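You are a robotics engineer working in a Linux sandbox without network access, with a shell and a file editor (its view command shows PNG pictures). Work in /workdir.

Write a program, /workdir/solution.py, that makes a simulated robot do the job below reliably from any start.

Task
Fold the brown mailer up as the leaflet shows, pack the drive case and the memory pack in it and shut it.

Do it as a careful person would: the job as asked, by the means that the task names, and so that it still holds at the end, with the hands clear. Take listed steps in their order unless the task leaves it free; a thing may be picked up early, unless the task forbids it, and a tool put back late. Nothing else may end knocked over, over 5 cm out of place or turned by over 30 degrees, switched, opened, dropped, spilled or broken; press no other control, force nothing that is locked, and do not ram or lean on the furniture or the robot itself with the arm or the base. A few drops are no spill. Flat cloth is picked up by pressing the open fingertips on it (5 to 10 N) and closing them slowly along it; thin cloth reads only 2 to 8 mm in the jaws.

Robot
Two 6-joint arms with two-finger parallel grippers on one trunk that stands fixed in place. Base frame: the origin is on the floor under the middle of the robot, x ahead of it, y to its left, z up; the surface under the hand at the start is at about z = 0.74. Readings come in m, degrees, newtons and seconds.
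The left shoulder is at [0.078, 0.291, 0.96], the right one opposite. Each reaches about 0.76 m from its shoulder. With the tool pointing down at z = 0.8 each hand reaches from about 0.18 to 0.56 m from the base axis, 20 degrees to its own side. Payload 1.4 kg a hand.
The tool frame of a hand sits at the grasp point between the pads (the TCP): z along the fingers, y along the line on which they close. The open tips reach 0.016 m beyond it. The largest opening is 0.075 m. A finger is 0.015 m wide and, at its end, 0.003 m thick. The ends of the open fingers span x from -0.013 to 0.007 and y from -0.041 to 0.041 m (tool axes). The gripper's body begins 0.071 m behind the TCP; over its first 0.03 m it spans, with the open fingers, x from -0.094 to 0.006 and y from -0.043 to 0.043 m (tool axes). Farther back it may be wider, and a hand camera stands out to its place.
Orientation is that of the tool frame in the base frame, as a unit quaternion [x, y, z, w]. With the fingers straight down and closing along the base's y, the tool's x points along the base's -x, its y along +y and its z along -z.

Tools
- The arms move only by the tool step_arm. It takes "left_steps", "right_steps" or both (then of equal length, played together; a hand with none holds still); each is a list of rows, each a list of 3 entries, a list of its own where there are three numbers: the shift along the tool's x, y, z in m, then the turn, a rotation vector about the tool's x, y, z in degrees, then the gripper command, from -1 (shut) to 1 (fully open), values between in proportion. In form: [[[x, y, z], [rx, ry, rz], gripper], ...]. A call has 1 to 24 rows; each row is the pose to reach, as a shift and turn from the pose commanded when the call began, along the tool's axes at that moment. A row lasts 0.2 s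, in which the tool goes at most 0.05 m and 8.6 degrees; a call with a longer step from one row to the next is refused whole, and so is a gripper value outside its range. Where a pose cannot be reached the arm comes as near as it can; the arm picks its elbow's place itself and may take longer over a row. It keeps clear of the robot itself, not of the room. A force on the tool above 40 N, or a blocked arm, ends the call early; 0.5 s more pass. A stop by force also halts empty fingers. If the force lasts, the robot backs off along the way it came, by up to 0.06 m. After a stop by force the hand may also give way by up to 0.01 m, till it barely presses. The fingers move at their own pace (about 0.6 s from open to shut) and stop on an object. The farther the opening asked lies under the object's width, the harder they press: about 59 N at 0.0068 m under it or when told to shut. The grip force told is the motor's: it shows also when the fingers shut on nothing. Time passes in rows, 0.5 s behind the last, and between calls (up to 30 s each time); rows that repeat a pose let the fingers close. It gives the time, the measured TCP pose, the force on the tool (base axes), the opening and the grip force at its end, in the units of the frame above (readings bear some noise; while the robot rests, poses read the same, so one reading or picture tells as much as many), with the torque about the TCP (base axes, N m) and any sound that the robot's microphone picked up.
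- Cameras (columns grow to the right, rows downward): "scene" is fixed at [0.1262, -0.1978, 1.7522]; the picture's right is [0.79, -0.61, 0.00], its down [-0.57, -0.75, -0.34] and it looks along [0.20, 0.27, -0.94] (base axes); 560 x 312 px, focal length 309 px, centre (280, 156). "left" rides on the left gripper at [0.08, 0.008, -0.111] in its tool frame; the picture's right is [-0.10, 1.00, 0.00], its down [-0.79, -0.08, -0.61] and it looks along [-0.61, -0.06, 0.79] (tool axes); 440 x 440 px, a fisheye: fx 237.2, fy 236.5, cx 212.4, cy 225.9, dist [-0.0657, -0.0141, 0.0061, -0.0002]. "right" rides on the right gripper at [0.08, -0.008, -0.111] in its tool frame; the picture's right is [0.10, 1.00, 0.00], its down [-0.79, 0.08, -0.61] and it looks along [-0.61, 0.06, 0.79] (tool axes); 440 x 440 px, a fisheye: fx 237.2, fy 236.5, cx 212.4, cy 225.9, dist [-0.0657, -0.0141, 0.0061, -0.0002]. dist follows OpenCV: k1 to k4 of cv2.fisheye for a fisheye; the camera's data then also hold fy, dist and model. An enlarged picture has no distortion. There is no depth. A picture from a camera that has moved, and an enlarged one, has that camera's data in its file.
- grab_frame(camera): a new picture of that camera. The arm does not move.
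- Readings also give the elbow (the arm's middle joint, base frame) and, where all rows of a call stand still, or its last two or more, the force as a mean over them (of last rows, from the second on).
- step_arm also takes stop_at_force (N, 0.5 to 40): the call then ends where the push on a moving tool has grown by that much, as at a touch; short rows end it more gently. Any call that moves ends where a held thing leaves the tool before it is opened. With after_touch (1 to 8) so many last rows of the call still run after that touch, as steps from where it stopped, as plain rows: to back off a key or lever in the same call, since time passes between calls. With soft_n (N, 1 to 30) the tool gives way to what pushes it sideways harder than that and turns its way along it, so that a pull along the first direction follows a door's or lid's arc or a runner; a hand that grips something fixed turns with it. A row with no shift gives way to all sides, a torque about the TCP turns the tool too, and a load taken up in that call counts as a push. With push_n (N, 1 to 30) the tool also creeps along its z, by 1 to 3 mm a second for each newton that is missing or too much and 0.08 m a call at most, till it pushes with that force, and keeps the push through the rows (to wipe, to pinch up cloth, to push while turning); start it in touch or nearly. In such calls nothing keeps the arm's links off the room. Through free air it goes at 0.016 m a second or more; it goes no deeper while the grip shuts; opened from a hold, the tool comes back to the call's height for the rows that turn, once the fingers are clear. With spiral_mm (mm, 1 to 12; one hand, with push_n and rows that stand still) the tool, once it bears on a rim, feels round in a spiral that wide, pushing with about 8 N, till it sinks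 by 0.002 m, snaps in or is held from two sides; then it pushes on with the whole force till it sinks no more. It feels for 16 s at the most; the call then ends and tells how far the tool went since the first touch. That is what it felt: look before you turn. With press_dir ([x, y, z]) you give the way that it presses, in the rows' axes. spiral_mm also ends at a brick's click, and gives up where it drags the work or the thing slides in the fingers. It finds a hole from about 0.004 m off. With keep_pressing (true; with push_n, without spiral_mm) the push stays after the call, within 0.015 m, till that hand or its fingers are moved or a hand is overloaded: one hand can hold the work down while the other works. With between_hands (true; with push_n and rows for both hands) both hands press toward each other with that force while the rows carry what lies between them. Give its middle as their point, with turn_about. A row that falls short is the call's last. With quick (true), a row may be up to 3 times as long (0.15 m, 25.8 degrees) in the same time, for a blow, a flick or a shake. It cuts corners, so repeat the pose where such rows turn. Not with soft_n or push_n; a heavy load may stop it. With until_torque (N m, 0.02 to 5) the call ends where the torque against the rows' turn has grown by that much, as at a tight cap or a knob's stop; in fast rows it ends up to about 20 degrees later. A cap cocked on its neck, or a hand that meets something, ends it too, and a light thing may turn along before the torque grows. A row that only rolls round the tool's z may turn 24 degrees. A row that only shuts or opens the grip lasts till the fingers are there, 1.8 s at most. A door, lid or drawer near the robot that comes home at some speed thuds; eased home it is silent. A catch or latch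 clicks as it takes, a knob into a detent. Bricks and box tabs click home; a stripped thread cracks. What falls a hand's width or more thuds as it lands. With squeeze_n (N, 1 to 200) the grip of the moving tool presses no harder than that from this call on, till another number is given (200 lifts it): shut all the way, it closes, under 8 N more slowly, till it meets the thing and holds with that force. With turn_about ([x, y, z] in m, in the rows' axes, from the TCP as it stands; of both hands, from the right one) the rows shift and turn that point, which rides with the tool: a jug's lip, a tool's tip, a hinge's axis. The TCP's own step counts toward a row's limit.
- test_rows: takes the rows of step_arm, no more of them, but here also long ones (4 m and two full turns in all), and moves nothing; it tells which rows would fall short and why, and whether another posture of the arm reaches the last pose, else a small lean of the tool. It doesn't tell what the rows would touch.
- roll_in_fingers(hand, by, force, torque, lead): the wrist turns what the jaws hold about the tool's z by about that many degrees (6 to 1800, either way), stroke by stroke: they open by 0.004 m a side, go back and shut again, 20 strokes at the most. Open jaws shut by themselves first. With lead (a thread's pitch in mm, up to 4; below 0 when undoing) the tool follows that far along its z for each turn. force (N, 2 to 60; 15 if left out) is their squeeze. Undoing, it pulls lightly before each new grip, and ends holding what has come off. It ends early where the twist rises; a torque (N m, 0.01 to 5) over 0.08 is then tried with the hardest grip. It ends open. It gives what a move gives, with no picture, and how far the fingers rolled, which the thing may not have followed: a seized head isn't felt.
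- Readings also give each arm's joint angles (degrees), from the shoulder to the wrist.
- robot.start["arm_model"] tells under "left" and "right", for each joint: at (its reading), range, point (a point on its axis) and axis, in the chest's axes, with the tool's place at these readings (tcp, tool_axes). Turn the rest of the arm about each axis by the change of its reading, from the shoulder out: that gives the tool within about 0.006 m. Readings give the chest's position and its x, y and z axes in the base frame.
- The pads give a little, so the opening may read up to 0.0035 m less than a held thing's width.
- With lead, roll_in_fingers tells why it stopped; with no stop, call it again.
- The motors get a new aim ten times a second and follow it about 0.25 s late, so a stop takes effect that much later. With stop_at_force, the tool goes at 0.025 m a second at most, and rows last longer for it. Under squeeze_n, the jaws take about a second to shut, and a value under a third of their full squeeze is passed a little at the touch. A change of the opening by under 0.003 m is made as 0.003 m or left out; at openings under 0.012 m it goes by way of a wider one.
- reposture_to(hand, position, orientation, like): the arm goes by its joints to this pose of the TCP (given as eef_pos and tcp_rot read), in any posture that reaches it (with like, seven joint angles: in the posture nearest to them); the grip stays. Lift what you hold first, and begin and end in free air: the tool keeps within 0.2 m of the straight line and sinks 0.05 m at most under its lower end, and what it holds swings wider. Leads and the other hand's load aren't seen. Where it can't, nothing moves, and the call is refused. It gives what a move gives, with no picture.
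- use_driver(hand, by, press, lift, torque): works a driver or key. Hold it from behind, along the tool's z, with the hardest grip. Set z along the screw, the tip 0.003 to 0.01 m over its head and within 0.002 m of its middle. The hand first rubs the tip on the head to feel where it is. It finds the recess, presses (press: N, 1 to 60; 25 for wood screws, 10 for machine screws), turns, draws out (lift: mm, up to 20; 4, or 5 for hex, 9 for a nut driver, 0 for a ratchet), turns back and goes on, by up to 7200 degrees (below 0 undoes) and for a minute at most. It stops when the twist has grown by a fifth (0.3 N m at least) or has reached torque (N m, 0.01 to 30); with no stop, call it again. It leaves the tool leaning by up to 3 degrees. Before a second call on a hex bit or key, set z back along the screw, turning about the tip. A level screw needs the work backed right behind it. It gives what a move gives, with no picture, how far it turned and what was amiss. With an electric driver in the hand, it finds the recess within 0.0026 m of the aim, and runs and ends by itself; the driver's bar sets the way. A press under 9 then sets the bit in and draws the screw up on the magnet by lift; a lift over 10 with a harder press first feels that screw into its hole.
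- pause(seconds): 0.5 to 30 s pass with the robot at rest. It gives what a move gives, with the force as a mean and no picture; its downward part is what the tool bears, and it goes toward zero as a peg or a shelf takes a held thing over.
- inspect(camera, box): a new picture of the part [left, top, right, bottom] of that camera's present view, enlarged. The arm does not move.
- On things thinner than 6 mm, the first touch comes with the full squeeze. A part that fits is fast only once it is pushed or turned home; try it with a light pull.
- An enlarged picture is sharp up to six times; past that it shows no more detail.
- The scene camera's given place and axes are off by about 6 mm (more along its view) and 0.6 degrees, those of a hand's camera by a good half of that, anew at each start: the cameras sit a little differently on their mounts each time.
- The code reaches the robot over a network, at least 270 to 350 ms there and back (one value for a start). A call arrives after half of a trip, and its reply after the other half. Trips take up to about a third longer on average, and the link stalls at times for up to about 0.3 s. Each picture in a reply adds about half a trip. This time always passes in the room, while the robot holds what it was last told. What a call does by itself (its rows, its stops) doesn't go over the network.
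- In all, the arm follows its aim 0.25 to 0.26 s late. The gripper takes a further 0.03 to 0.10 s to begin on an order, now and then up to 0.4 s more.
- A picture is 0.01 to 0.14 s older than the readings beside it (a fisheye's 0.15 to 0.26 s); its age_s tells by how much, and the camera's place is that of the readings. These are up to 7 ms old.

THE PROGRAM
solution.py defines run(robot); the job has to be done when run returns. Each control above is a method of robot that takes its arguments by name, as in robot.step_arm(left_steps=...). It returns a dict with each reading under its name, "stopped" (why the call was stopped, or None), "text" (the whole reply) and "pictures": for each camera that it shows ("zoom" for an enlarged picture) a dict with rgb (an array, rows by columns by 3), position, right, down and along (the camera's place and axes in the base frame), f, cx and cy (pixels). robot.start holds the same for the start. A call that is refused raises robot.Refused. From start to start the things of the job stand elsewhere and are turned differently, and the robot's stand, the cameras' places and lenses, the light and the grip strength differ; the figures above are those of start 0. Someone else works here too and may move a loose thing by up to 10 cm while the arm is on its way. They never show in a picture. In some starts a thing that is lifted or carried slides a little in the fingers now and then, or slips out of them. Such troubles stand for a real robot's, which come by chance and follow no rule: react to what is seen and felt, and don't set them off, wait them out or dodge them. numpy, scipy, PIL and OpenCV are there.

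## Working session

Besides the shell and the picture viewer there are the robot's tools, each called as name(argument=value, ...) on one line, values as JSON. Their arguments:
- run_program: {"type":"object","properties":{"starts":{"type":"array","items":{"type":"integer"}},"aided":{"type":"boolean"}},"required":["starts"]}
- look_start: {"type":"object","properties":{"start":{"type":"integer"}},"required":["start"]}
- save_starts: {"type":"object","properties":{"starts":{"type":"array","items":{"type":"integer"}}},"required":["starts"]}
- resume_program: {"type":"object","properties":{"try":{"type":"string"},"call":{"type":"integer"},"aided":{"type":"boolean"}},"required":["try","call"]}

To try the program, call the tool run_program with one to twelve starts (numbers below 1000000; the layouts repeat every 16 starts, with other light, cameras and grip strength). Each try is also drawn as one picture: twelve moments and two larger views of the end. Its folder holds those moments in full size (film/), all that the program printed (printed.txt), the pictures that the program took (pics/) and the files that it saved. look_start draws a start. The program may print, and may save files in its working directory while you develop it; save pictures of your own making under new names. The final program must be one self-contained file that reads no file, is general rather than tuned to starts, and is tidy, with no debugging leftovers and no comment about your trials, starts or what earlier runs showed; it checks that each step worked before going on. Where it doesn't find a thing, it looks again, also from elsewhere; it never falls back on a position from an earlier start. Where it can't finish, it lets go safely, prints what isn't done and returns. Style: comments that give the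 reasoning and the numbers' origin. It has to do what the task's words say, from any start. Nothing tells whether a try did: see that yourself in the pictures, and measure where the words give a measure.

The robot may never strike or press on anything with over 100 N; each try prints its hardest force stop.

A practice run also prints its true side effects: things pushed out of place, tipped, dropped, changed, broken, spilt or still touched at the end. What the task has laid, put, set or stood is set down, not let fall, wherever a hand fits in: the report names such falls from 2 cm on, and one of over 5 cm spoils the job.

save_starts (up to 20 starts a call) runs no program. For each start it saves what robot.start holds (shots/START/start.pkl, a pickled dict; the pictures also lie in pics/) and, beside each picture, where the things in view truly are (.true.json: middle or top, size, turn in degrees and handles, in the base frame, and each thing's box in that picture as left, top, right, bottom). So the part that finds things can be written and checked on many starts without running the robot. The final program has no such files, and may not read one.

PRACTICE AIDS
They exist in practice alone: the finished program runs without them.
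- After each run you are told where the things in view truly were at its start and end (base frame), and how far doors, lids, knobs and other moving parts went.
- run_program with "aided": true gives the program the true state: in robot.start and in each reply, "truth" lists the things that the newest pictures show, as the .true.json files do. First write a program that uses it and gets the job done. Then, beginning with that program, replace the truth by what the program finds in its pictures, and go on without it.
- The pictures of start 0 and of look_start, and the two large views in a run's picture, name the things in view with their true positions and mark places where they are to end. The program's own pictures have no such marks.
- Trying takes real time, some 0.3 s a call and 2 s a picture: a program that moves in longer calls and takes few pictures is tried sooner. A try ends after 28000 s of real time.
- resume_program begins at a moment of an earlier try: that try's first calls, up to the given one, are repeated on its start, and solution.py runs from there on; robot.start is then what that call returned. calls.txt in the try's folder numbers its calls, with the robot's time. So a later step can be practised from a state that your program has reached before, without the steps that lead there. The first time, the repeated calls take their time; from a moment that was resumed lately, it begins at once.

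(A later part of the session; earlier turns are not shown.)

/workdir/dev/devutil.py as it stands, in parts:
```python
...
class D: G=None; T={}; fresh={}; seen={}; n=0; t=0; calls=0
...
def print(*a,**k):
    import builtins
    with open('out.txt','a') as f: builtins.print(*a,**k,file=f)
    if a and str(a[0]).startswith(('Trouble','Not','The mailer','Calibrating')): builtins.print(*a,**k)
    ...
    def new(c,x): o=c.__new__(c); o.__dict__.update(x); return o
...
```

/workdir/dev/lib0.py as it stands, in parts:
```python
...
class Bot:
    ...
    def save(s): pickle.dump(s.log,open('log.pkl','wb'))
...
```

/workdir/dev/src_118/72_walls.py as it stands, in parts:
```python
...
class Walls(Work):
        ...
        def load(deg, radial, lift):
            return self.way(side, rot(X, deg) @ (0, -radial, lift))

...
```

View /tmp/a.png

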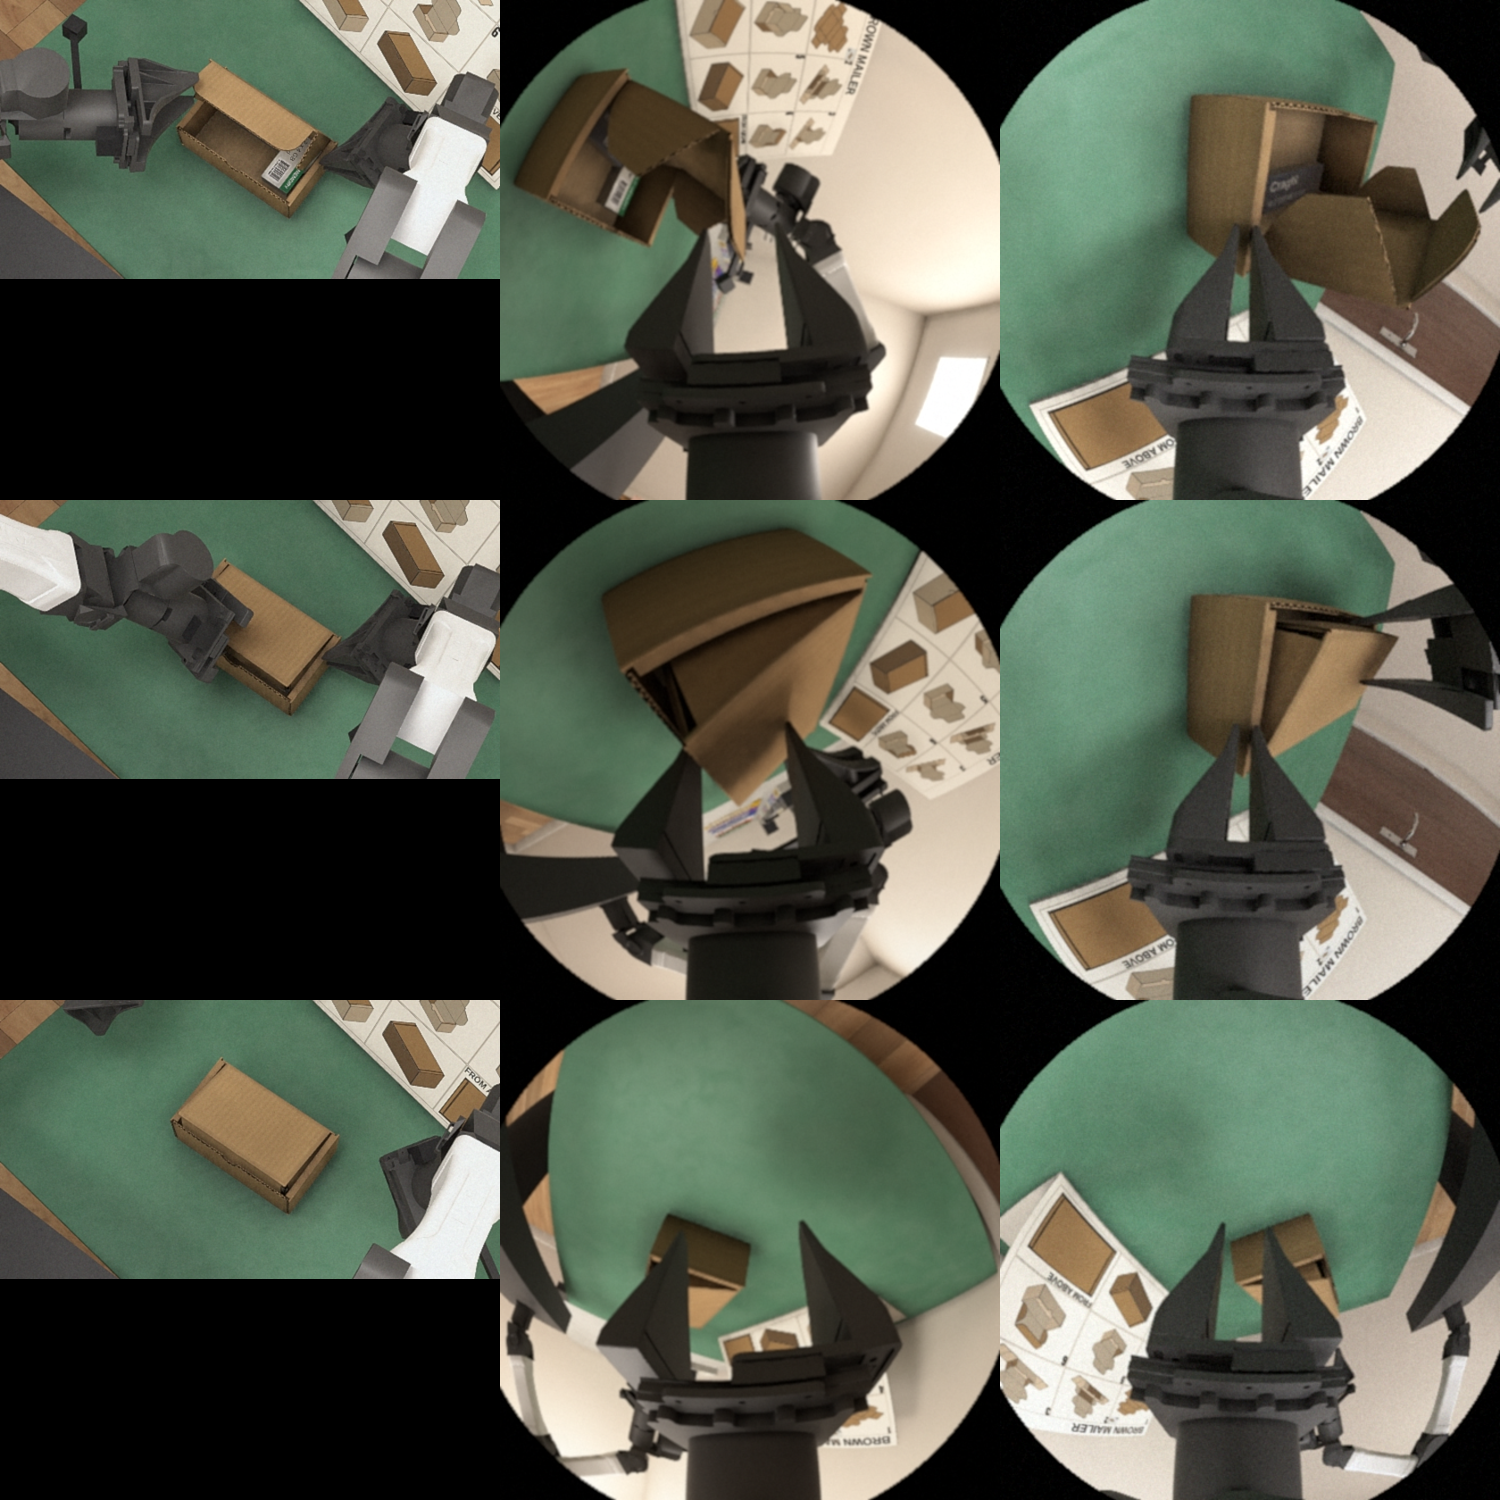

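resume_program(try="123_start621007", call=485, aided=true)

```text
start 621007: the program ran to its end; ended at 978 s after 4 calls; force stops 1, the hardest at 56 N; side effects: none; picture: runs/124_start621007/film.png
truly, at the start (base frame, m): brown mailer middle [0.358, -0.137, 0.741], turned -48.0 degrees; drive case middle [0.315, 0.313, 0.748], turned -173.0 degrees; brown mailer inside top [0.361, -0.135, 0.743], turned -48.0 degrees; memory pack middle [0.293, -0.359, 0.748], turned 133.0 degrees; brown mailer front wall middle [0.295, -0.193, 0.741], turned to 0.0 degrees (shut 90.0, open 0.0); brown mailer right front ear middle [0.372, -0.277, 0.741], turned to -0.0 degrees (shut 90.0, open 0.0); brown mailer right outer wall middle [0.44, -0.23, 0.741], turned to -0.0 degrees (shut 90.0, open 0.0); brown mailer left inner wall middle [0.23, 0.005, 0.741], turned to 0.0 degrees (shut 90.0, open 0.0); brown mailer left wall top middle [0.252, -0.02, 0.741], turned to 0.0 degrees (shut 90.0, open 0.0); brown mailer right wall top middle [0.463, -0.255, 0.741], turned to 0.0 degrees (shut 90.0, open 0.0); brown mailer left back ear middle [0.344, 0.003, 0.741], turned to 0.0 degrees (shut 90.0, open 0.0); brown mailer left outer wall middle [0.275, -0.045, 0.741], turned to -0.0 degrees (shut 90.0, open 0.0); brown mailer left front ear middle [0.22, -0.108, 0.741], turned to -0.0 degrees (shut 90.0, open 0.0); brown mailer right inner wall middle [0.485, -0.28, 0.741], turned to 0.0 degrees (shut 90.0, open 0.0); brown mailer back wall middle [0.421, -0.081, 0.741], turned to -0.0 degrees (shut 90.0, open 0.0); brown mailer right back ear middle [0.495, -0.167, 0.741], turned to 0.0 degrees (shut 90.0, open 0.0)
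truly, at the end (base frame, m): brown mailer middle [0.424, 0.002, 0.741], turned -89.0 degrees; memory pack middle [0.434, -0.05, 0.751], turned -179.0 degrees; brown mailer tuck flap middle [0.374, 0.001, 0.802], turned to 101.7 degrees (shut 90.0, open 0.0); brown mailer lid middle [0.426, 0.002, 0.816], turned to 74.2 degrees (shut 90.0, open 0.0); brown mailer right outer wall middle [0.426, -0.091, 0.772], turned to 89.6 degrees (shut 90.0, open 0.0); brown mailer right wall top middle [0.426, -0.088, 0.802], turned to 91.5 degrees (shut 90.0, open 0.0); brown mailer front wall middle [0.369, 0.001, 0.772], turned to 89.5 degrees (shut 90.0, open 0.0); brown mailer right lid wing middle [0.421, -0.08, 0.794], turned to 90.3 degrees (shut 90.0, open 0.0); brown mailer left lid wing middle [0.418, 0.084, 0.794], turned to 90.7 degrees (shut 90.0, open 0.0); brown mailer left wall top middle [0.422, 0.092, 0.802], turned to 92.9 degrees (shut 90.0, open 0.0); brown mailer left inner wall middle [0.422, 0.088, 0.772], turned to 86.4 degrees (shut 90.0, open 0.0); brown mailer left outer wall middle [0.422, 0.096, 0.772], turned to 89.6 degrees (shut 90.0, open 0.0); brown mailer back wall middle [0.477, 0.003, 0.772], turned to 91.2 degrees (shut 90.0, open 0.0); mailer leaflet middle [0.711, -0.114, 0.873], turned -101.0 degrees
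truly, parts that move: brown mailer front wall turns from 90 (shut) to 0 (open) degrees: 0 at the start, 0 to 145.5 on the way, 89.5 at the end; brown mailer right front ear turns from 90 (shut) to 0 (open) degrees: -0 at the start, -25.4 to 143.9 on the way, 89.5 at the end; brown mailer right outer wall turns from 90 (shut) to 0 (open) degrees: -0 at the start, -0 to 90.5 on the way, 89.6 at the end; brown mailer left inner wall turns from 90 (shut) to 0 (open) degrees: 0 at the start, 0 to 108 on the way, 86.4 at the end; brown mailer left wall top turns from 90 (shut) to 0 (open) degrees: 0 at the start, 0 to 97.6 on the way, 92.9 at the end; brown mailer right wall top turns from 90 (shut) to 0 (open) degrees: 0 at the start, 0 to 99.7 on the way, 91.5 at the end; brown mailer left back ear turns from 90 (shut) to 0 (open) degrees: 0 at the start, -25.6 to 141.9 on the way, 89.5 at the end; brown mailer left outer wall turns from 90 (shut) to 0 (open) degrees: -0 at the start, -0.1 to 90.4 on the way, 89.6 at the end
t: 975.4
left_eef_pos: [0.3942, 0.0285, 0.8259]
left_tcp_rot: [0.696, 0.646, -0.124, 0.286]
left_ft_force: [-0.7, 0.5, -0.3]
left_ft_torque: [-0.03, -0.05, -0.02]
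left_opening: 0.0476
left_grip_force: 0.1
left_joint angles: [36.1, 24.1, 0.0, 117.4, 7.3, 70.3, -52.7]
left_elbow: [0.1628, 0.2248, 1.2009]
right_eef_pos: [0.4321, -0.1318, 0.7564]
right_tcp_rot: [-0.027, 0.958, 0.286, -0.006]
right_ft_force: [0.6, -0.5, 0.2]
right_ft_torque: [0.01, -0.02, 0.01]
right_opening: 0.0072
right_grip_force: 0.0
right_joint angles: [10.7, 50.8, 0.0, 91.6, 32.5, 57.1, 8.9]
right_elbow: [0.281, -0.2581, 1.127]
left joints allow a turn about the tool's z of: [60.0, -180.0]
right joints allow a turn about the tool's z of: [110.0, -130.0]
chest position: [-0.0, 0.0001, 0.96]
chest axes: [[1.0, 0.0, 0.0], [0.0, 1.0, 0.0], [0.0, 0.0, 1.0]]
stops so far: 1, the hardest at 56 N
stopped in row 2 (right hand): the force on the tool passed its limit at 56 N (the readings are from after the stop); the commanded pose is now the measured one
```

```bash
cd /workdir && cp dev/final_118.py solution.py && cmp solution.py dev/final_118.py && echo restored
```

```text
restored
```

```bash
cd /workdir && ls runs/124_start621007/pics | tail; python3 - <<'EOF'
from PIL import Image
import glob
fs=sorted(glob.glob('/workdir/runs/124_start621007/pics/*.png'))[-3:]
W=Image.new('RGB',(1950,650))
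for c,f in enumerate(fs):
    im=Image.open(f).convert('RGB')
    im=im.resize((650,int(650*im.size[1]/im.size[0])))
    W.paste(im,(c*650,0))
W.save('/tmp/a.png')
EOF
grep -l "passed its limit" runs/*/printed.txt | tail -20
```

```text
541_scene.json
541_scene.png
542_zoom.json
542_zoom.png
543_left.json
543_left.png
544_right.json
544_right.png
runs/009_start3/printed.txt
runs/020_start3/printed.txt
runs/048_start3/printed.txt
runs/053_start3/printed.txt
runs/058_start3/printed.txt
runs/105_start305/printed.txt
runs/109_start217020/printed.txt
runs/112_start217020/printed.txt
runs/123_start621007/printed.txt
runs/124_start621007/printed.txt
```

View /tmp/a.png

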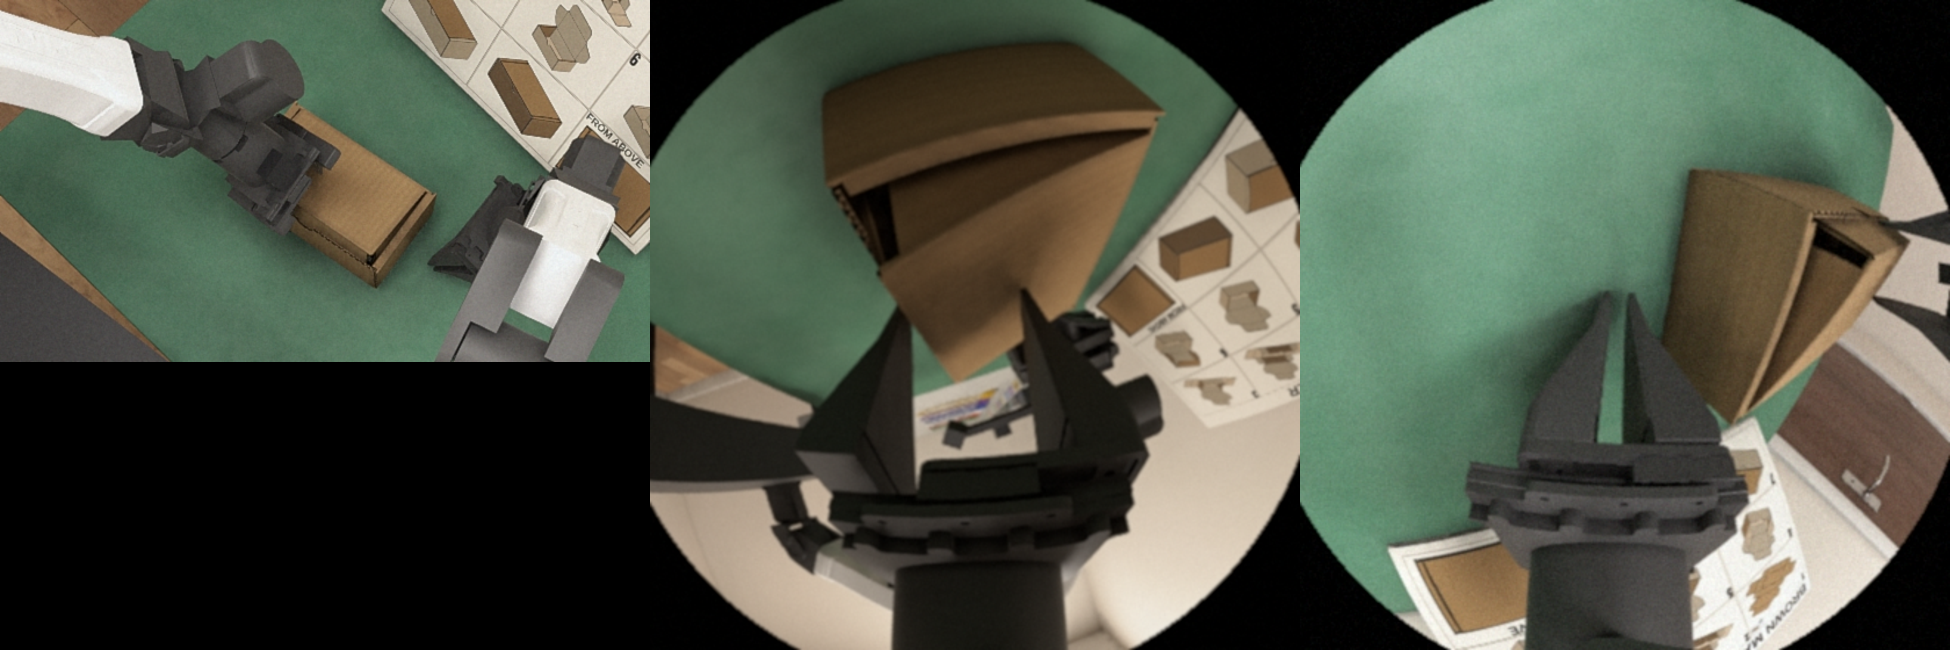

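```bash
cd /workdir && cat > dev/ridge.py <<'EOF'
import sys, glob, os, json
from PIL import Image, ImageDraw
import numpy as np
runs=[d for r in sys.argv[2:] for d in sorted(glob.glob(f'/workdir/runs/{r}_start*'))]
tiles=[]
for d in runs:
    fs=sorted(glob.glob(d+'/pics/*_right.png'))
    k=-4 if d.endswith('123_start621007') else -2
    im=Image.open(fs[k]).convert('RGB')
    a=np.asarray(im.crop((175,150,255,240))).astype(float)
    a=(255*(a/255)**0.6).astype('uint8')
    t=Image.fromarray(a).resize((320,360),Image.BICUBIC)
    ImageDraw.Draw(t).text((4,4),os.path.basename(d),fill=(255,255,0))
    tiles.append(t)
W=Image.new('RGB',(320*6,360*((len(tiles)+5)//6)))
for i,t in enumerate(tiles): W.paste(t,(i%6*320,i//6*360))
W.save(sys.argv[1])
EOF
python3 dev/ridge.py /tmp/a.png 118 123; grep -n "hold_ridge" solution.py; sed -n 420,500p solution.py
```

```text
2355:    def hold_ridge(self, side, force):
2445:        self.hold_ridge(-1, 18)
        info = weighted.T @ J
        x = x - np.linalg.solve(info + np.diag(spread ** -2.0),
                                weighted.T @ r + (x - mean) / spread ** 2)
    return x, info, residual(x)


# ------------------------------------------------------------------ the mailer

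# The mailer's frame lies under the middle of its floor: x toward the lid, y to the left, z up.
# Sizes were measured on rectified pictures of the flat blank.
THICK = 2.8


def mirrored(half):
    return half + [(x, -y) for x, y in reversed(half)]


def make_panels():
    """name: (parent, a point of the crease, the crease's axis, outline in the flat blank)."""
    ear = [(57.3, 90), (57.3, 135.8), (61.2, 139.8), (97, 139.8), (111.2, 114.8), (112.7, 90)]
    panels = {
        "floor": (None, None, -Y, mirrored([(-54, 93), (54, 93)])),
        "front": ("floor", (-54, 0), Y, mirrored(
            [(-104, 1), (-105.5, 5.5), (-109.5, 9.5), (-115, 11), (-115, 90.2), (-54, 90.2)])),
        "back": ("floor", (54, 0), -Y, mirrored([(54, 90.2), (115.2, 90.2)])),
        "lid": ("back", (115.2, 0), -Y, mirrored([(115.2, 82.3), (219.5, 82.3)])),
        "flap": ("lid", (219.5, 0), -Y, mirrored(
            [(219.5, 77.3), (252, 77.3), (260, 75.7), (267.6, 70.5), (272, 63.3), (273.7, 55.5)])),
    }
    for s in (1, -1):
        for name, parent, y, outline in (
                ("front ear", "front", 90, [(-x, y) for x, y in reversed(ear)]),
                ("back ear", "back", 90, ear),
                ("outer", "floor", 93, [(-55.4, 93), (-55.4, 154.4), (55.4, 154.4), (55.4, 93)]),
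                ("top", ("outer", s), 154.2, [(-51.3, 154.2), (-51, 161), (51, 161), (51.3, 154.2)]),
                ("inner", ("top", s), 161, [(-51, 161), (-48.2, 219.8), (48.2, 219.8), (51, 161)]),
                ("wing", "lid", 82, [(118, 82), (119, 90.5), (123, 99.6), (128.4, 107.4),
                                     (136.9, 116.1), (148.6, 125.4), (162, 133.7), (194.3, 133.7),
                                     (212.7, 82)])):
            panels[name, s] = (parent, (0, s * y), s * X, [(x, s * y) for x, y in outline[::s]])
    return panels


PANELS = make_panels()


class Mailer:
    """Where the mailer lies and how far each crease is folded (degrees; 90 in the shut box)."""

    def __init__(self, place):
        self.place = np.array(place, float)         # x, y, and the turn about z in degrees
        self.fold = dict.fromkeys(PANELS, 0.0)
        self.pivot = -54.0      # the floor's own "fold" is its tilt about the line x = pivot

    @property
    def frame(self):
        return on_table(*self.place)

    def hand(self, side, at, heading, lean=0.0, toward=0.0, point=(0, 0, TIP), roll=0.0):
        """As hand(), in the mailer's frame and with the tool's `point` at `at`.

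        The figures are those for the left side; on the right (side -1) all is mirrored.
        """
        T = pose(np.multiply(at, (1, side, 1)), rot(-Y, roll)) @ hand(0 * Z, side * heading, lean, side * toward)
        return self.frame @ T @ pose(TIP * Z - np.multiply(point, (1, side, 1)))

    def panel_poses(self, changes=None, frame=None):
        """For each panel, the pose that takes points of the flat blank to where they are now."""
        fold = {**self.fold, **(changes or {})}
        poses, base = {}, self.frame if frame is None else frame
        for name, (parent, at, axis, _) in PANELS.items():
            R = spin(axis * fold[name] * DEG)
            at = np.array([*at, THICK / 2]) if parent else self.pivot * X
            poses[name] = poses.get(parent, base) @ pose(at - R @ at, R)
        return poses

    def points(self):
        """Points all over the card as it stands."""
        return np.concatenate([apply(T, SHEETS[name]) for name, T in self.panel_poses().items()])
```

View /tmp/a.png

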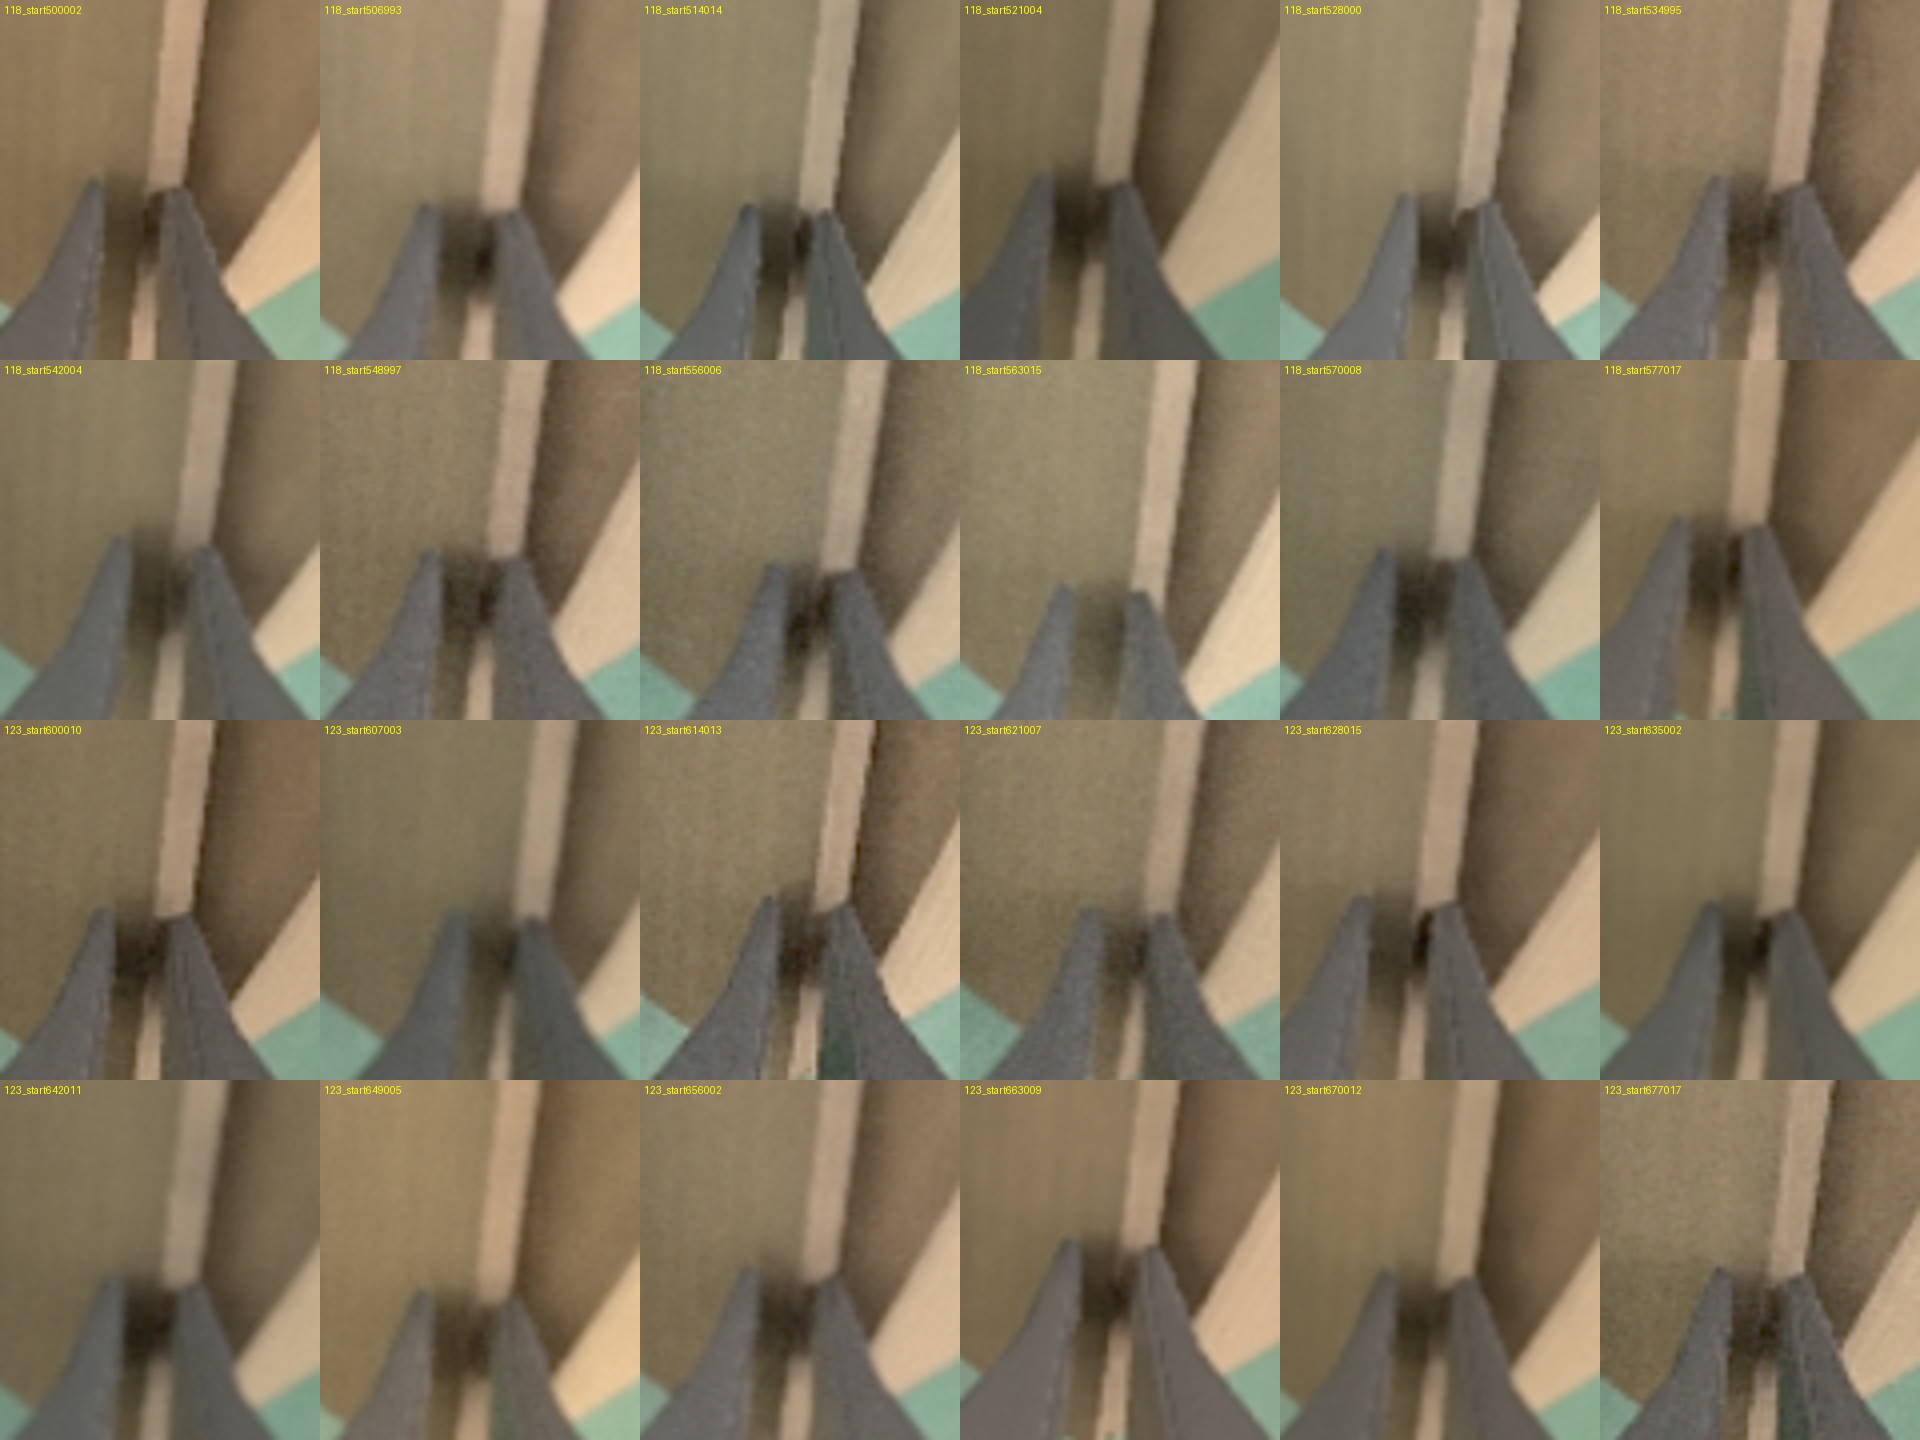

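```bash
cd /workdir && sed -n 1,60p solution.py; sed -n 145,325p solution.py
```

```text
"""Folds the brown mailer up as its leaflet shows, packs the memory pack and the drive case, and shuts it.

The arms are soft and their readings are some degrees off, so both are first calibrated with their
own cameras on the flat blank, whose shape is known. From then on the program moves true poses, and
it presses by leading the soft joints. Folded card springs back to 0.6 of the angle it was held at,
so each crease is overbent. Every step is checked, by fitting a model of the half-folded mailer to
three cameras' pictures, by the jaws' opening or by a click, and is begun anew if it failed.
"""
import re
from contextlib import suppress

import cv2
import numpy as np
from scipy.ndimage import map_coordinates
from scipy.spatial import cKDTree
from scipy.spatial.transform import Rotation

# Lengths are in mm throughout; metres appear only where the robot is spoken to.
TABLE = 740.0
X, Y, Z = np.eye(3)


class Failed(Exception):
    """A step could not be made to work."""


def require(condition, otherwise):
    if not condition:
        raise Failed(otherwise)


# ------------------------------------------------------------------ geometry

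def unit(v):
    v = np.asarray(v, float)
    return v / np.linalg.norm(v, axis=-1, keepdims=True)


def cross(a, b):
    """np.cross without its overhead, which would dominate the arm's kinematics."""
    return a[..., [1, 2, 0]] * b[..., [2, 0, 1]] - a[..., [2, 0, 1]] * b[..., [1, 2, 0]]


def spin(v):
    """Rotation matrix of a rotation vector (radians)."""
    a = np.sqrt(v @ v)
    if a < 1e-12:
        return np.eye(3)
    x, y, z = v / a
    k = np.array([[0, -z, y], [z, 0, -x], [-y, x, 0]])
    return np.eye(3) + np.sin(a) * k + (1 - np.cos(a)) * k @ k


def rot(axis, deg):
    return spin(unit(axis) * np.radians(deg))


def rotvec(R):
    v = np.array([R[2, 1] - R[1, 2], R[0, 2] - R[2, 0], R[1, 0] - R[0, 1]]) / 2
    s, c = np.sqrt(v @ v), (np.trace(R) - 1) / 2
# ------------------------------------------------------------------ the arms

DEG = np.pi / 180
JOINTS = [0, 1, 3, 4, 5, 6]      # the third of the seven listed joints does not exist


class Arm:
    """One arm: the kinematics that its readings follow, and where it truly is.

    The readings come from the motors. The true hand differs from them by what `error` holds:
    the place of the arm's foot (6), the joints' zeros (6), the camera's seat on the hand (6),
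    the joints' sag per N m of weight (6) and their play (6). It is fitted anew at each start.
    """
    FOOT, ZERO, SEAT, SAG, PLAY = (slice(6 * i, 6 * i + 6) for i in range(5))
    # Usual values and spreads of the errors; the seat's are those given for the hand cameras.
    USUAL = np.r_[0, 0, 0, 0, -.7 * DEG, np.zeros(13), np.array([0, .06, .05, .4, .4, 0]) * DEG,
                  np.array([.16, .05, .01, .11, .09, .08]) * DEG]
    SPREAD = np.r_[[12] * 3, np.array([.2, .5, .2, .8, .8, .8, 2.5, 2.5, 2.5]) * DEG,
                   [3.5] * 3, [.3 * DEG] * 3, np.array([.001, .02, .03, .1, .15, .001]) * DEG,
                   [.025 * DEG] * 6]
    # A moving joint trails its command by its friction over its stiffness.
    FRICTION = np.array([.24, .76, .56, .40, .44, .44]) * DEG
    STIFFNESS = np.array([80, 80, 80, 10, 10, 10])                   # N m / rad

    def __init__(self, name, start):
        self.name, self.side = name, 1 if name == "left" else -1
        model, chest = start["arm_model"][name], np.array(start["chest position"])
        self.home = np.radians(model["at"])[JOINTS]
        self.low, self.high = np.radians(model["range"])[JOINTS].T
        self.low[2] = 28 * DEG              # the elbow is straight at 14 degrees
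        self.points = (np.array(model["point"])[JOINTS] + chest) * 1000
        self.axes = unit(np.array(model["axis"])[JOINTS])
        self.tool = pose((model["tcp"] + chest) * 1000,
                         Rotation.from_matrix(np.array(model["tool_axes"]).T).as_matrix())
        self.mount = inv(self.tool) @ stated_pose(start["pictures"][name])
        self.error = self.USUAL.copy()
        self.q = self.home.copy()           # motor angles as last read
        self.aim = self.home.copy()         # motor angles wanted at the end of the last move
        self.sent = self.home.copy()        # motor angles commanded to get there
        self.way = np.zeros(6)              # the way each joint last went
        self.goal = self.tool.copy()        # true pose wanted at the end of the last move
        self.load = np.zeros(3)             # force (N) with which the hand is meant to press
        self.adrift = False                 # after a stop, `sent` is known only roughly
        self.grip, self.opening = 1.0, start[name + "_opening"] * 1000

    def chain(self, q):
        """Tool pose, joint points and joint axes of the ideal arm."""
        R, t, points, axes = np.eye(3), np.zeros(3), np.empty((6, 3)), np.empty((6, 3))
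        for i in range(6):
            points[i], axes[i] = R @ self.points[i] + t, R @ self.axes[i]
            R = R @ spin(self.axes[i] * (q[i] - self.home[i]))
            t = points[i] - R @ self.points[i]
        return pose(t, R) @ self.tool, points, axes

    def jacobian(self, q):
        T, points, axes = self.chain(q)
        return T, np.vstack([cross(axes, T[:3, 3] - points).T, axes.T])

    def weight_torques(self, q):
        """N m on each joint from point masses (kg) for upper arm, forearm, wrist and hand."""
        T, points, axes = self.chain(q)
        masses = (((points[1] + points[2]) / 2, 1.2, 2), ((points[2] + points[3]) / 2, 0.9, 3),
                  (points[4], 0.45, 4), (apply(T, (-40, 0, -110)), 0.9, 6))
        torque = np.zeros(6)
        for at, kg, n in masses:
            torque[:n] -= 9.81e-3 * kg * cross(axes[:n], at - points[:n])[:, 2]
        return torque

    def bend(self, q, way, error, torque=None):
        """How far the links are from the motors' angles."""
        torque = self.weight_torques(q) if torque is None else torque
        # Play is taken up behind the motion in the big joints, by the hand's weight in the wrist.
        slack = np.r_[-way[:3], np.tanh(torque[3:] / 0.05)]
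        return error[self.ZERO] + error[self.SAG] * torque + error[self.PLAY] * slack

    @staticmethod
    def foot(error):
        middle = pose((400, 0, TABLE))      # turned about the work, so shifts and turns decouple
        return middle @ twist(error[Arm.FOOT]) @ inv(middle)

    def true_pose(self, q=None, way=None, error=None, torque=None):
        q, way = self.q if q is None else q, self.way if way is None else way
        error = self.error if error is None else error
        return self.foot(error) @ self.chain(q + self.bend(q, way, error, torque))[0]

    def camera_seat(self, error=None):
        return self.mount @ twist((self.error if error is None else error)[self.SEAT])

    def ideal_angles(self, T, q):
        """Angles near q, up to 0.3 rad past the stops, that put the ideal arm at T, and the miss (about mm)."""
        weight = np.array([1, 1, 1, 200, 200, 200])
        for _ in range(40):
            now, J = self.jacobian(q)
            miss, J = gap(now, T) * weight, J * weight[:, None]
            step = np.linalg.solve(J.T @ J + 20 * np.eye(6), J.T @ miss)
            new = np.clip(q + step * min(1, 0.35 / (np.abs(step).max() + 1e-12)), self.low - 0.3, self.high + 0.3)
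            done, q = np.abs(new - q).max() < 2e-5, new
            if done:
                break
        return q, np.linalg.norm(miss)

    def angles_for(self, T, q):
        """Motor angles near q that truly put the hand at T, and the miss."""
        ideal = inv(self.foot(self.error)) @ T
        links, miss = self.ideal_angles(ideal, q)
        if miss > 1:        # from a stretched posture the search may not get away
            links, miss = min((links, miss), self.ideal_angles(ideal, self.home), key=lambda found: found[1])
        exact = links - self.bend(links, self.way, self.error)
        if miss < 1 and np.all((exact > self.low + DEG) & (exact < self.high - DEG)):
            return exact, miss
        return min((self.within_stops(T, np.clip(first, self.low + DEG, self.high - DEG)) for first in (exact, q)),
                   key=lambda found: found[1])

    def within_stops(self, T, q):
        """With a joint at its stop, the fingertips keep their place and the hand's attitude gives.

        A miss of 5 then stands for 8 degrees.
        """
        low, high, tip = self.low + DEG, self.high - DEG, pose(TIP * Z)
        weight = np.array([1, 1, 1, 35, 35, 35])
        for _ in range(25):
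            now, J = self.true_pose(q) @ tip, self.jacobian(q)[1]
            J[:3] += cross(J[3:].T, TIP * now[:3, 2]).T
            miss, J = gap(now, T @ tip) * weight, J * weight[:, None]
            J *= np.where(J.T @ miss > 0, q < high, q > low)
            step = np.linalg.solve(J.T @ J + 200 * np.eye(6), J.T @ miss)
            q = np.clip(q + step * min(1, 0.35 / (np.abs(step).max() + 1e-12)), low, high)
            if np.abs(step).max() < 2e-4:
                break
        return q, np.linalg.norm(miss)

    def read(self, reply):
        """Motor angles from the rounded joint and pose readings together."""
        q = np.radians(reply[self.name + "_joint angles"])[JOINTS]
        T = pose(np.array(reply[self.name + "_eef_pos"]) * 1000,
                 Rotation.from_quat(reply[self.name + "_tcp_rot"]).as_matrix())
        now, J = self.jacobian(q)
        weight = 1 / np.array([.15, .15, .15, 6e-4, 6e-4, 6e-4])
        J = J * weight[:, None]
        self.q = q + np.linalg.solve(J.T @ J + np.eye(6) / (.03 * DEG) ** 2,
                                     J.T @ (gap(now, T) * weight))
        self.opening = reply[self.name + "_opening"] * 1000
        self.force = np.array(reply[self.name + "_ft_force"])
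        self.torque = np.array(reply[self.name + "_ft_torque"])

    def command_for(self, T, load):
        """Motor command that brings the hand to T next, pressing with `load` (N) at the tips.

        Each joint is led by its friction in the way it has to go, so that it does not trail.
        """
        q, miss = self.angles_for(T, self.aim)
        turn = q - self.aim
        way = np.where(np.abs(turn) > 0.04 * DEG, np.sign(turn), self.way)
        q = q + self.error[self.PLAY] * np.r_[(way - self.way)[:3], 0, 0, 0]
        self.aim, self.way, self.goal, self.load = q, way, T, np.asarray(load, float)
        return q + 0.85 * self.FRICTION * way + self.give(q, self.load), miss

    def loaded_pose(self):
        """The true pose, with the sag from what the hand now presses on."""
        pushed = self.jacobian(self.q)[1].T @ np.r_[self.force / 1000, self.torque]
        return self.true_pose(torque=self.weight_torques(self.q) + pushed)

    def tip(self):
        return apply(self.true_pose(), (0, 0, TIP))

    def tip_error(self):
        return self.tip() - apply(self.goal, (0, 0, TIP))

    def give(self, q, load):
        """Turn of the soft joints under a force (N) at the fingertips, and a torque (N m) if given."""
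        T, points, axes = self.chain(q)
        levers = np.c_[cross(axes, apply(T, (0, 0, TIP)) - points) / 1000, axes]
        return levers[:, :len(load)] @ load / self.STIFFNESS


# ------------------------------------------------------------------ pictures

TIP = 16.0                  # the fingertips end this far beyond the tool's origin
MAT_TINT = (-0.31, -0.24)   # the table mat's colour in a camera without a cast
```

```bash
cd /workdir && cat > /tmp/r2.py <<'EOF'
import sys, glob, os, json
from PIL import Image, ImageDraw
import numpy as np
runs=['118_start563015','123_start607003','123_start621007','118_start548997','123_start663009','118_start534995']
W=Image.new('RGB',(320*6,720))
for i,r in enumerate(runs):
    d='/workdir/runs/'+r
    fs=sorted(glob.glob(d+'/pics/*_right.png'))
    k=-4 if r=='123_start621007' else -2
    for j,f in enumerate((fs[k-1],fs[k])):
        a=np.asarray(Image.open(f).convert('RGB').crop((175,150,255,240))).astype(float)
        t=Image.fromarray((255*(a/255)**0.6).astype('uint8')).resize((320,360),Image.BICUBIC)
        ImageDraw.Draw(t).text((4,4),r+' '+os.path.basename(f),fill=(255,255,0))
        W.paste(t,(i*320,j*360))
W.save('/tmp/a.png')
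for d in [d for r in ('118','123') for d in sorted(glob.glob(f'/workdir/runs/{r}_start*'))]:
    fs=sorted(glob.glob(d+'/pics/*_right.json'))
    k=-4 if d.endswith('123_start621007') else -2
    a,b=[json.load(open(f)) for f in (fs[k-1],fs[k])]
    def tip(c):
        R=np.array([c['right'],c['down'],c['along']]).T
        M=np.array([[0.10,1,0],[-0.79,0.08,-0.61],[-0.61,0.06,0.79]])
        return (np.array(c['position'])+R@M@(np.array([0,0,.016])-[0.08,-0.008,-0.111]))*1000
    print(os.path.basename(d), (tip(b)-tip(a)).round(1))
EOF
python3 /tmp/r2.py; cat dev/build.sh; ls dev dev/src; cat dev/x0.py
```

```text
118_start500002 [-0.   0.1 -0.1]
118_start506993 [0.  0.1 0. ]
118_start514014 [-0.   0.  -0.1]
118_start521004 [-0.  0. -0.]
118_start528000 [ 0.2  0.2 -0.1]
118_start534995 [-0.1  0.2 -0. ]
118_start542004 [-0.   0.2  0. ]
118_start548997 [-0.   0.1  0. ]
118_start556006 [ 0.1  0.1 -0. ]
118_start563015 [-0.   0.1  0. ]
118_start570008 [-0.   0.1 -0.1]
118_start577017 [-0.1  0.   0.1]
123_start600010 [ 0.1  0.  -0.1]
123_start607003 [-0.1  0.  -0.1]
123_start614013 [ 0.   0.2 -0. ]
123_start621007 [ 0.   0.1 -0. ]
123_start628015 [ 0.   0.2 -0. ]
123_start635002 [0.  0.2 0.1]
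123_start642011 [ 0.   0.2 -0. ]
123_start649005 [ 0.  0. -0.]
123_start656002 [0.1 0.2 0. ]
123_start663009 [ 0.1  0.1 -0.1]
123_start670012 [-0.   0.  -0.1]
123_start677017 [-0.   0.  -0.1]
#!/bin/bash
# build.sh experiment.py [state.pkl]
cd /workdir
cat dev/src/[1-8]*.py dev/devutil.py > solution.py
if [ -n "$2" ]; then echo "STATE='$(base64 -w0 $2)'" >> solution.py; fi
cat $1 >> solution.py
python3 -m py_compile solution.py
dev:
a1.py
a2.py
a3.py
bodyB.pkl
build.sh
cal.pkl
cal1.py
cal2.py
cal3.py
cal4.py
cal5.py
cast.py
cast2.py
clear.py
col.py
col2.py
devutil.py
dry.py
e1.py
e10.py
e11.py
e12.py
e13.py
e14.py
e15.py
e16.py
e17.py
e18.py
e19.py
e2.py
e20.py
e21.py
e22.py
e23.py
e24.py
e25.py
e26.py
e27.py
e28.py
e29.py
e3.py
e30.py
e31.py
e32.py
e33.py
e34.py
e35.py
e36.py
e37.py
e38.py
e39.py
e4.py
e40.py
e5.py
e6.py
e7.py
e8.py
e9.py
edges.py
edges2.py
final.py
final_108.py
final_113.py
final_118.py
fit0.py
ft.py
fv.py
geo.py
it0.py
last.sh
lg.py
lib0.py
mont.py
off.py
outl.py
p1.py
p10.py
p11.py
p12.py
p13.py
p14.py
p15.py
p2.py
p3.py
p4.py
p5.py
p6.py
p7.py
p8.py
p9.py
packed.py
peek.py
peek2.py
peek3.py
pr.sh
rect1.py
rect2.py
ridge.py
rolls.py
src
src_083
src_086
src_097
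src_103
src_107
src_113
src_118
src_old
sub.py
sv1.py
sv2.py
sv3.py
sv4.py
sv5.py
sv6.py
sv7.py
tip0.py
tip1.py
tr.py
v.py
x0.py
x1.py
x2.py
x3.py
x4.py
x5.py
x6.py
x7.py

dev/src:
10_geom.py
20_arm.py
30_view.py
40_mailer.py
44_survey.py
46_fit.py
50_rig.py
55_free.py
60_calib.py
70_work.py
72_walls.py
74_sides.py
77_pack.py
78_lid.py
80_run.py
USE_TRUTH=False
```

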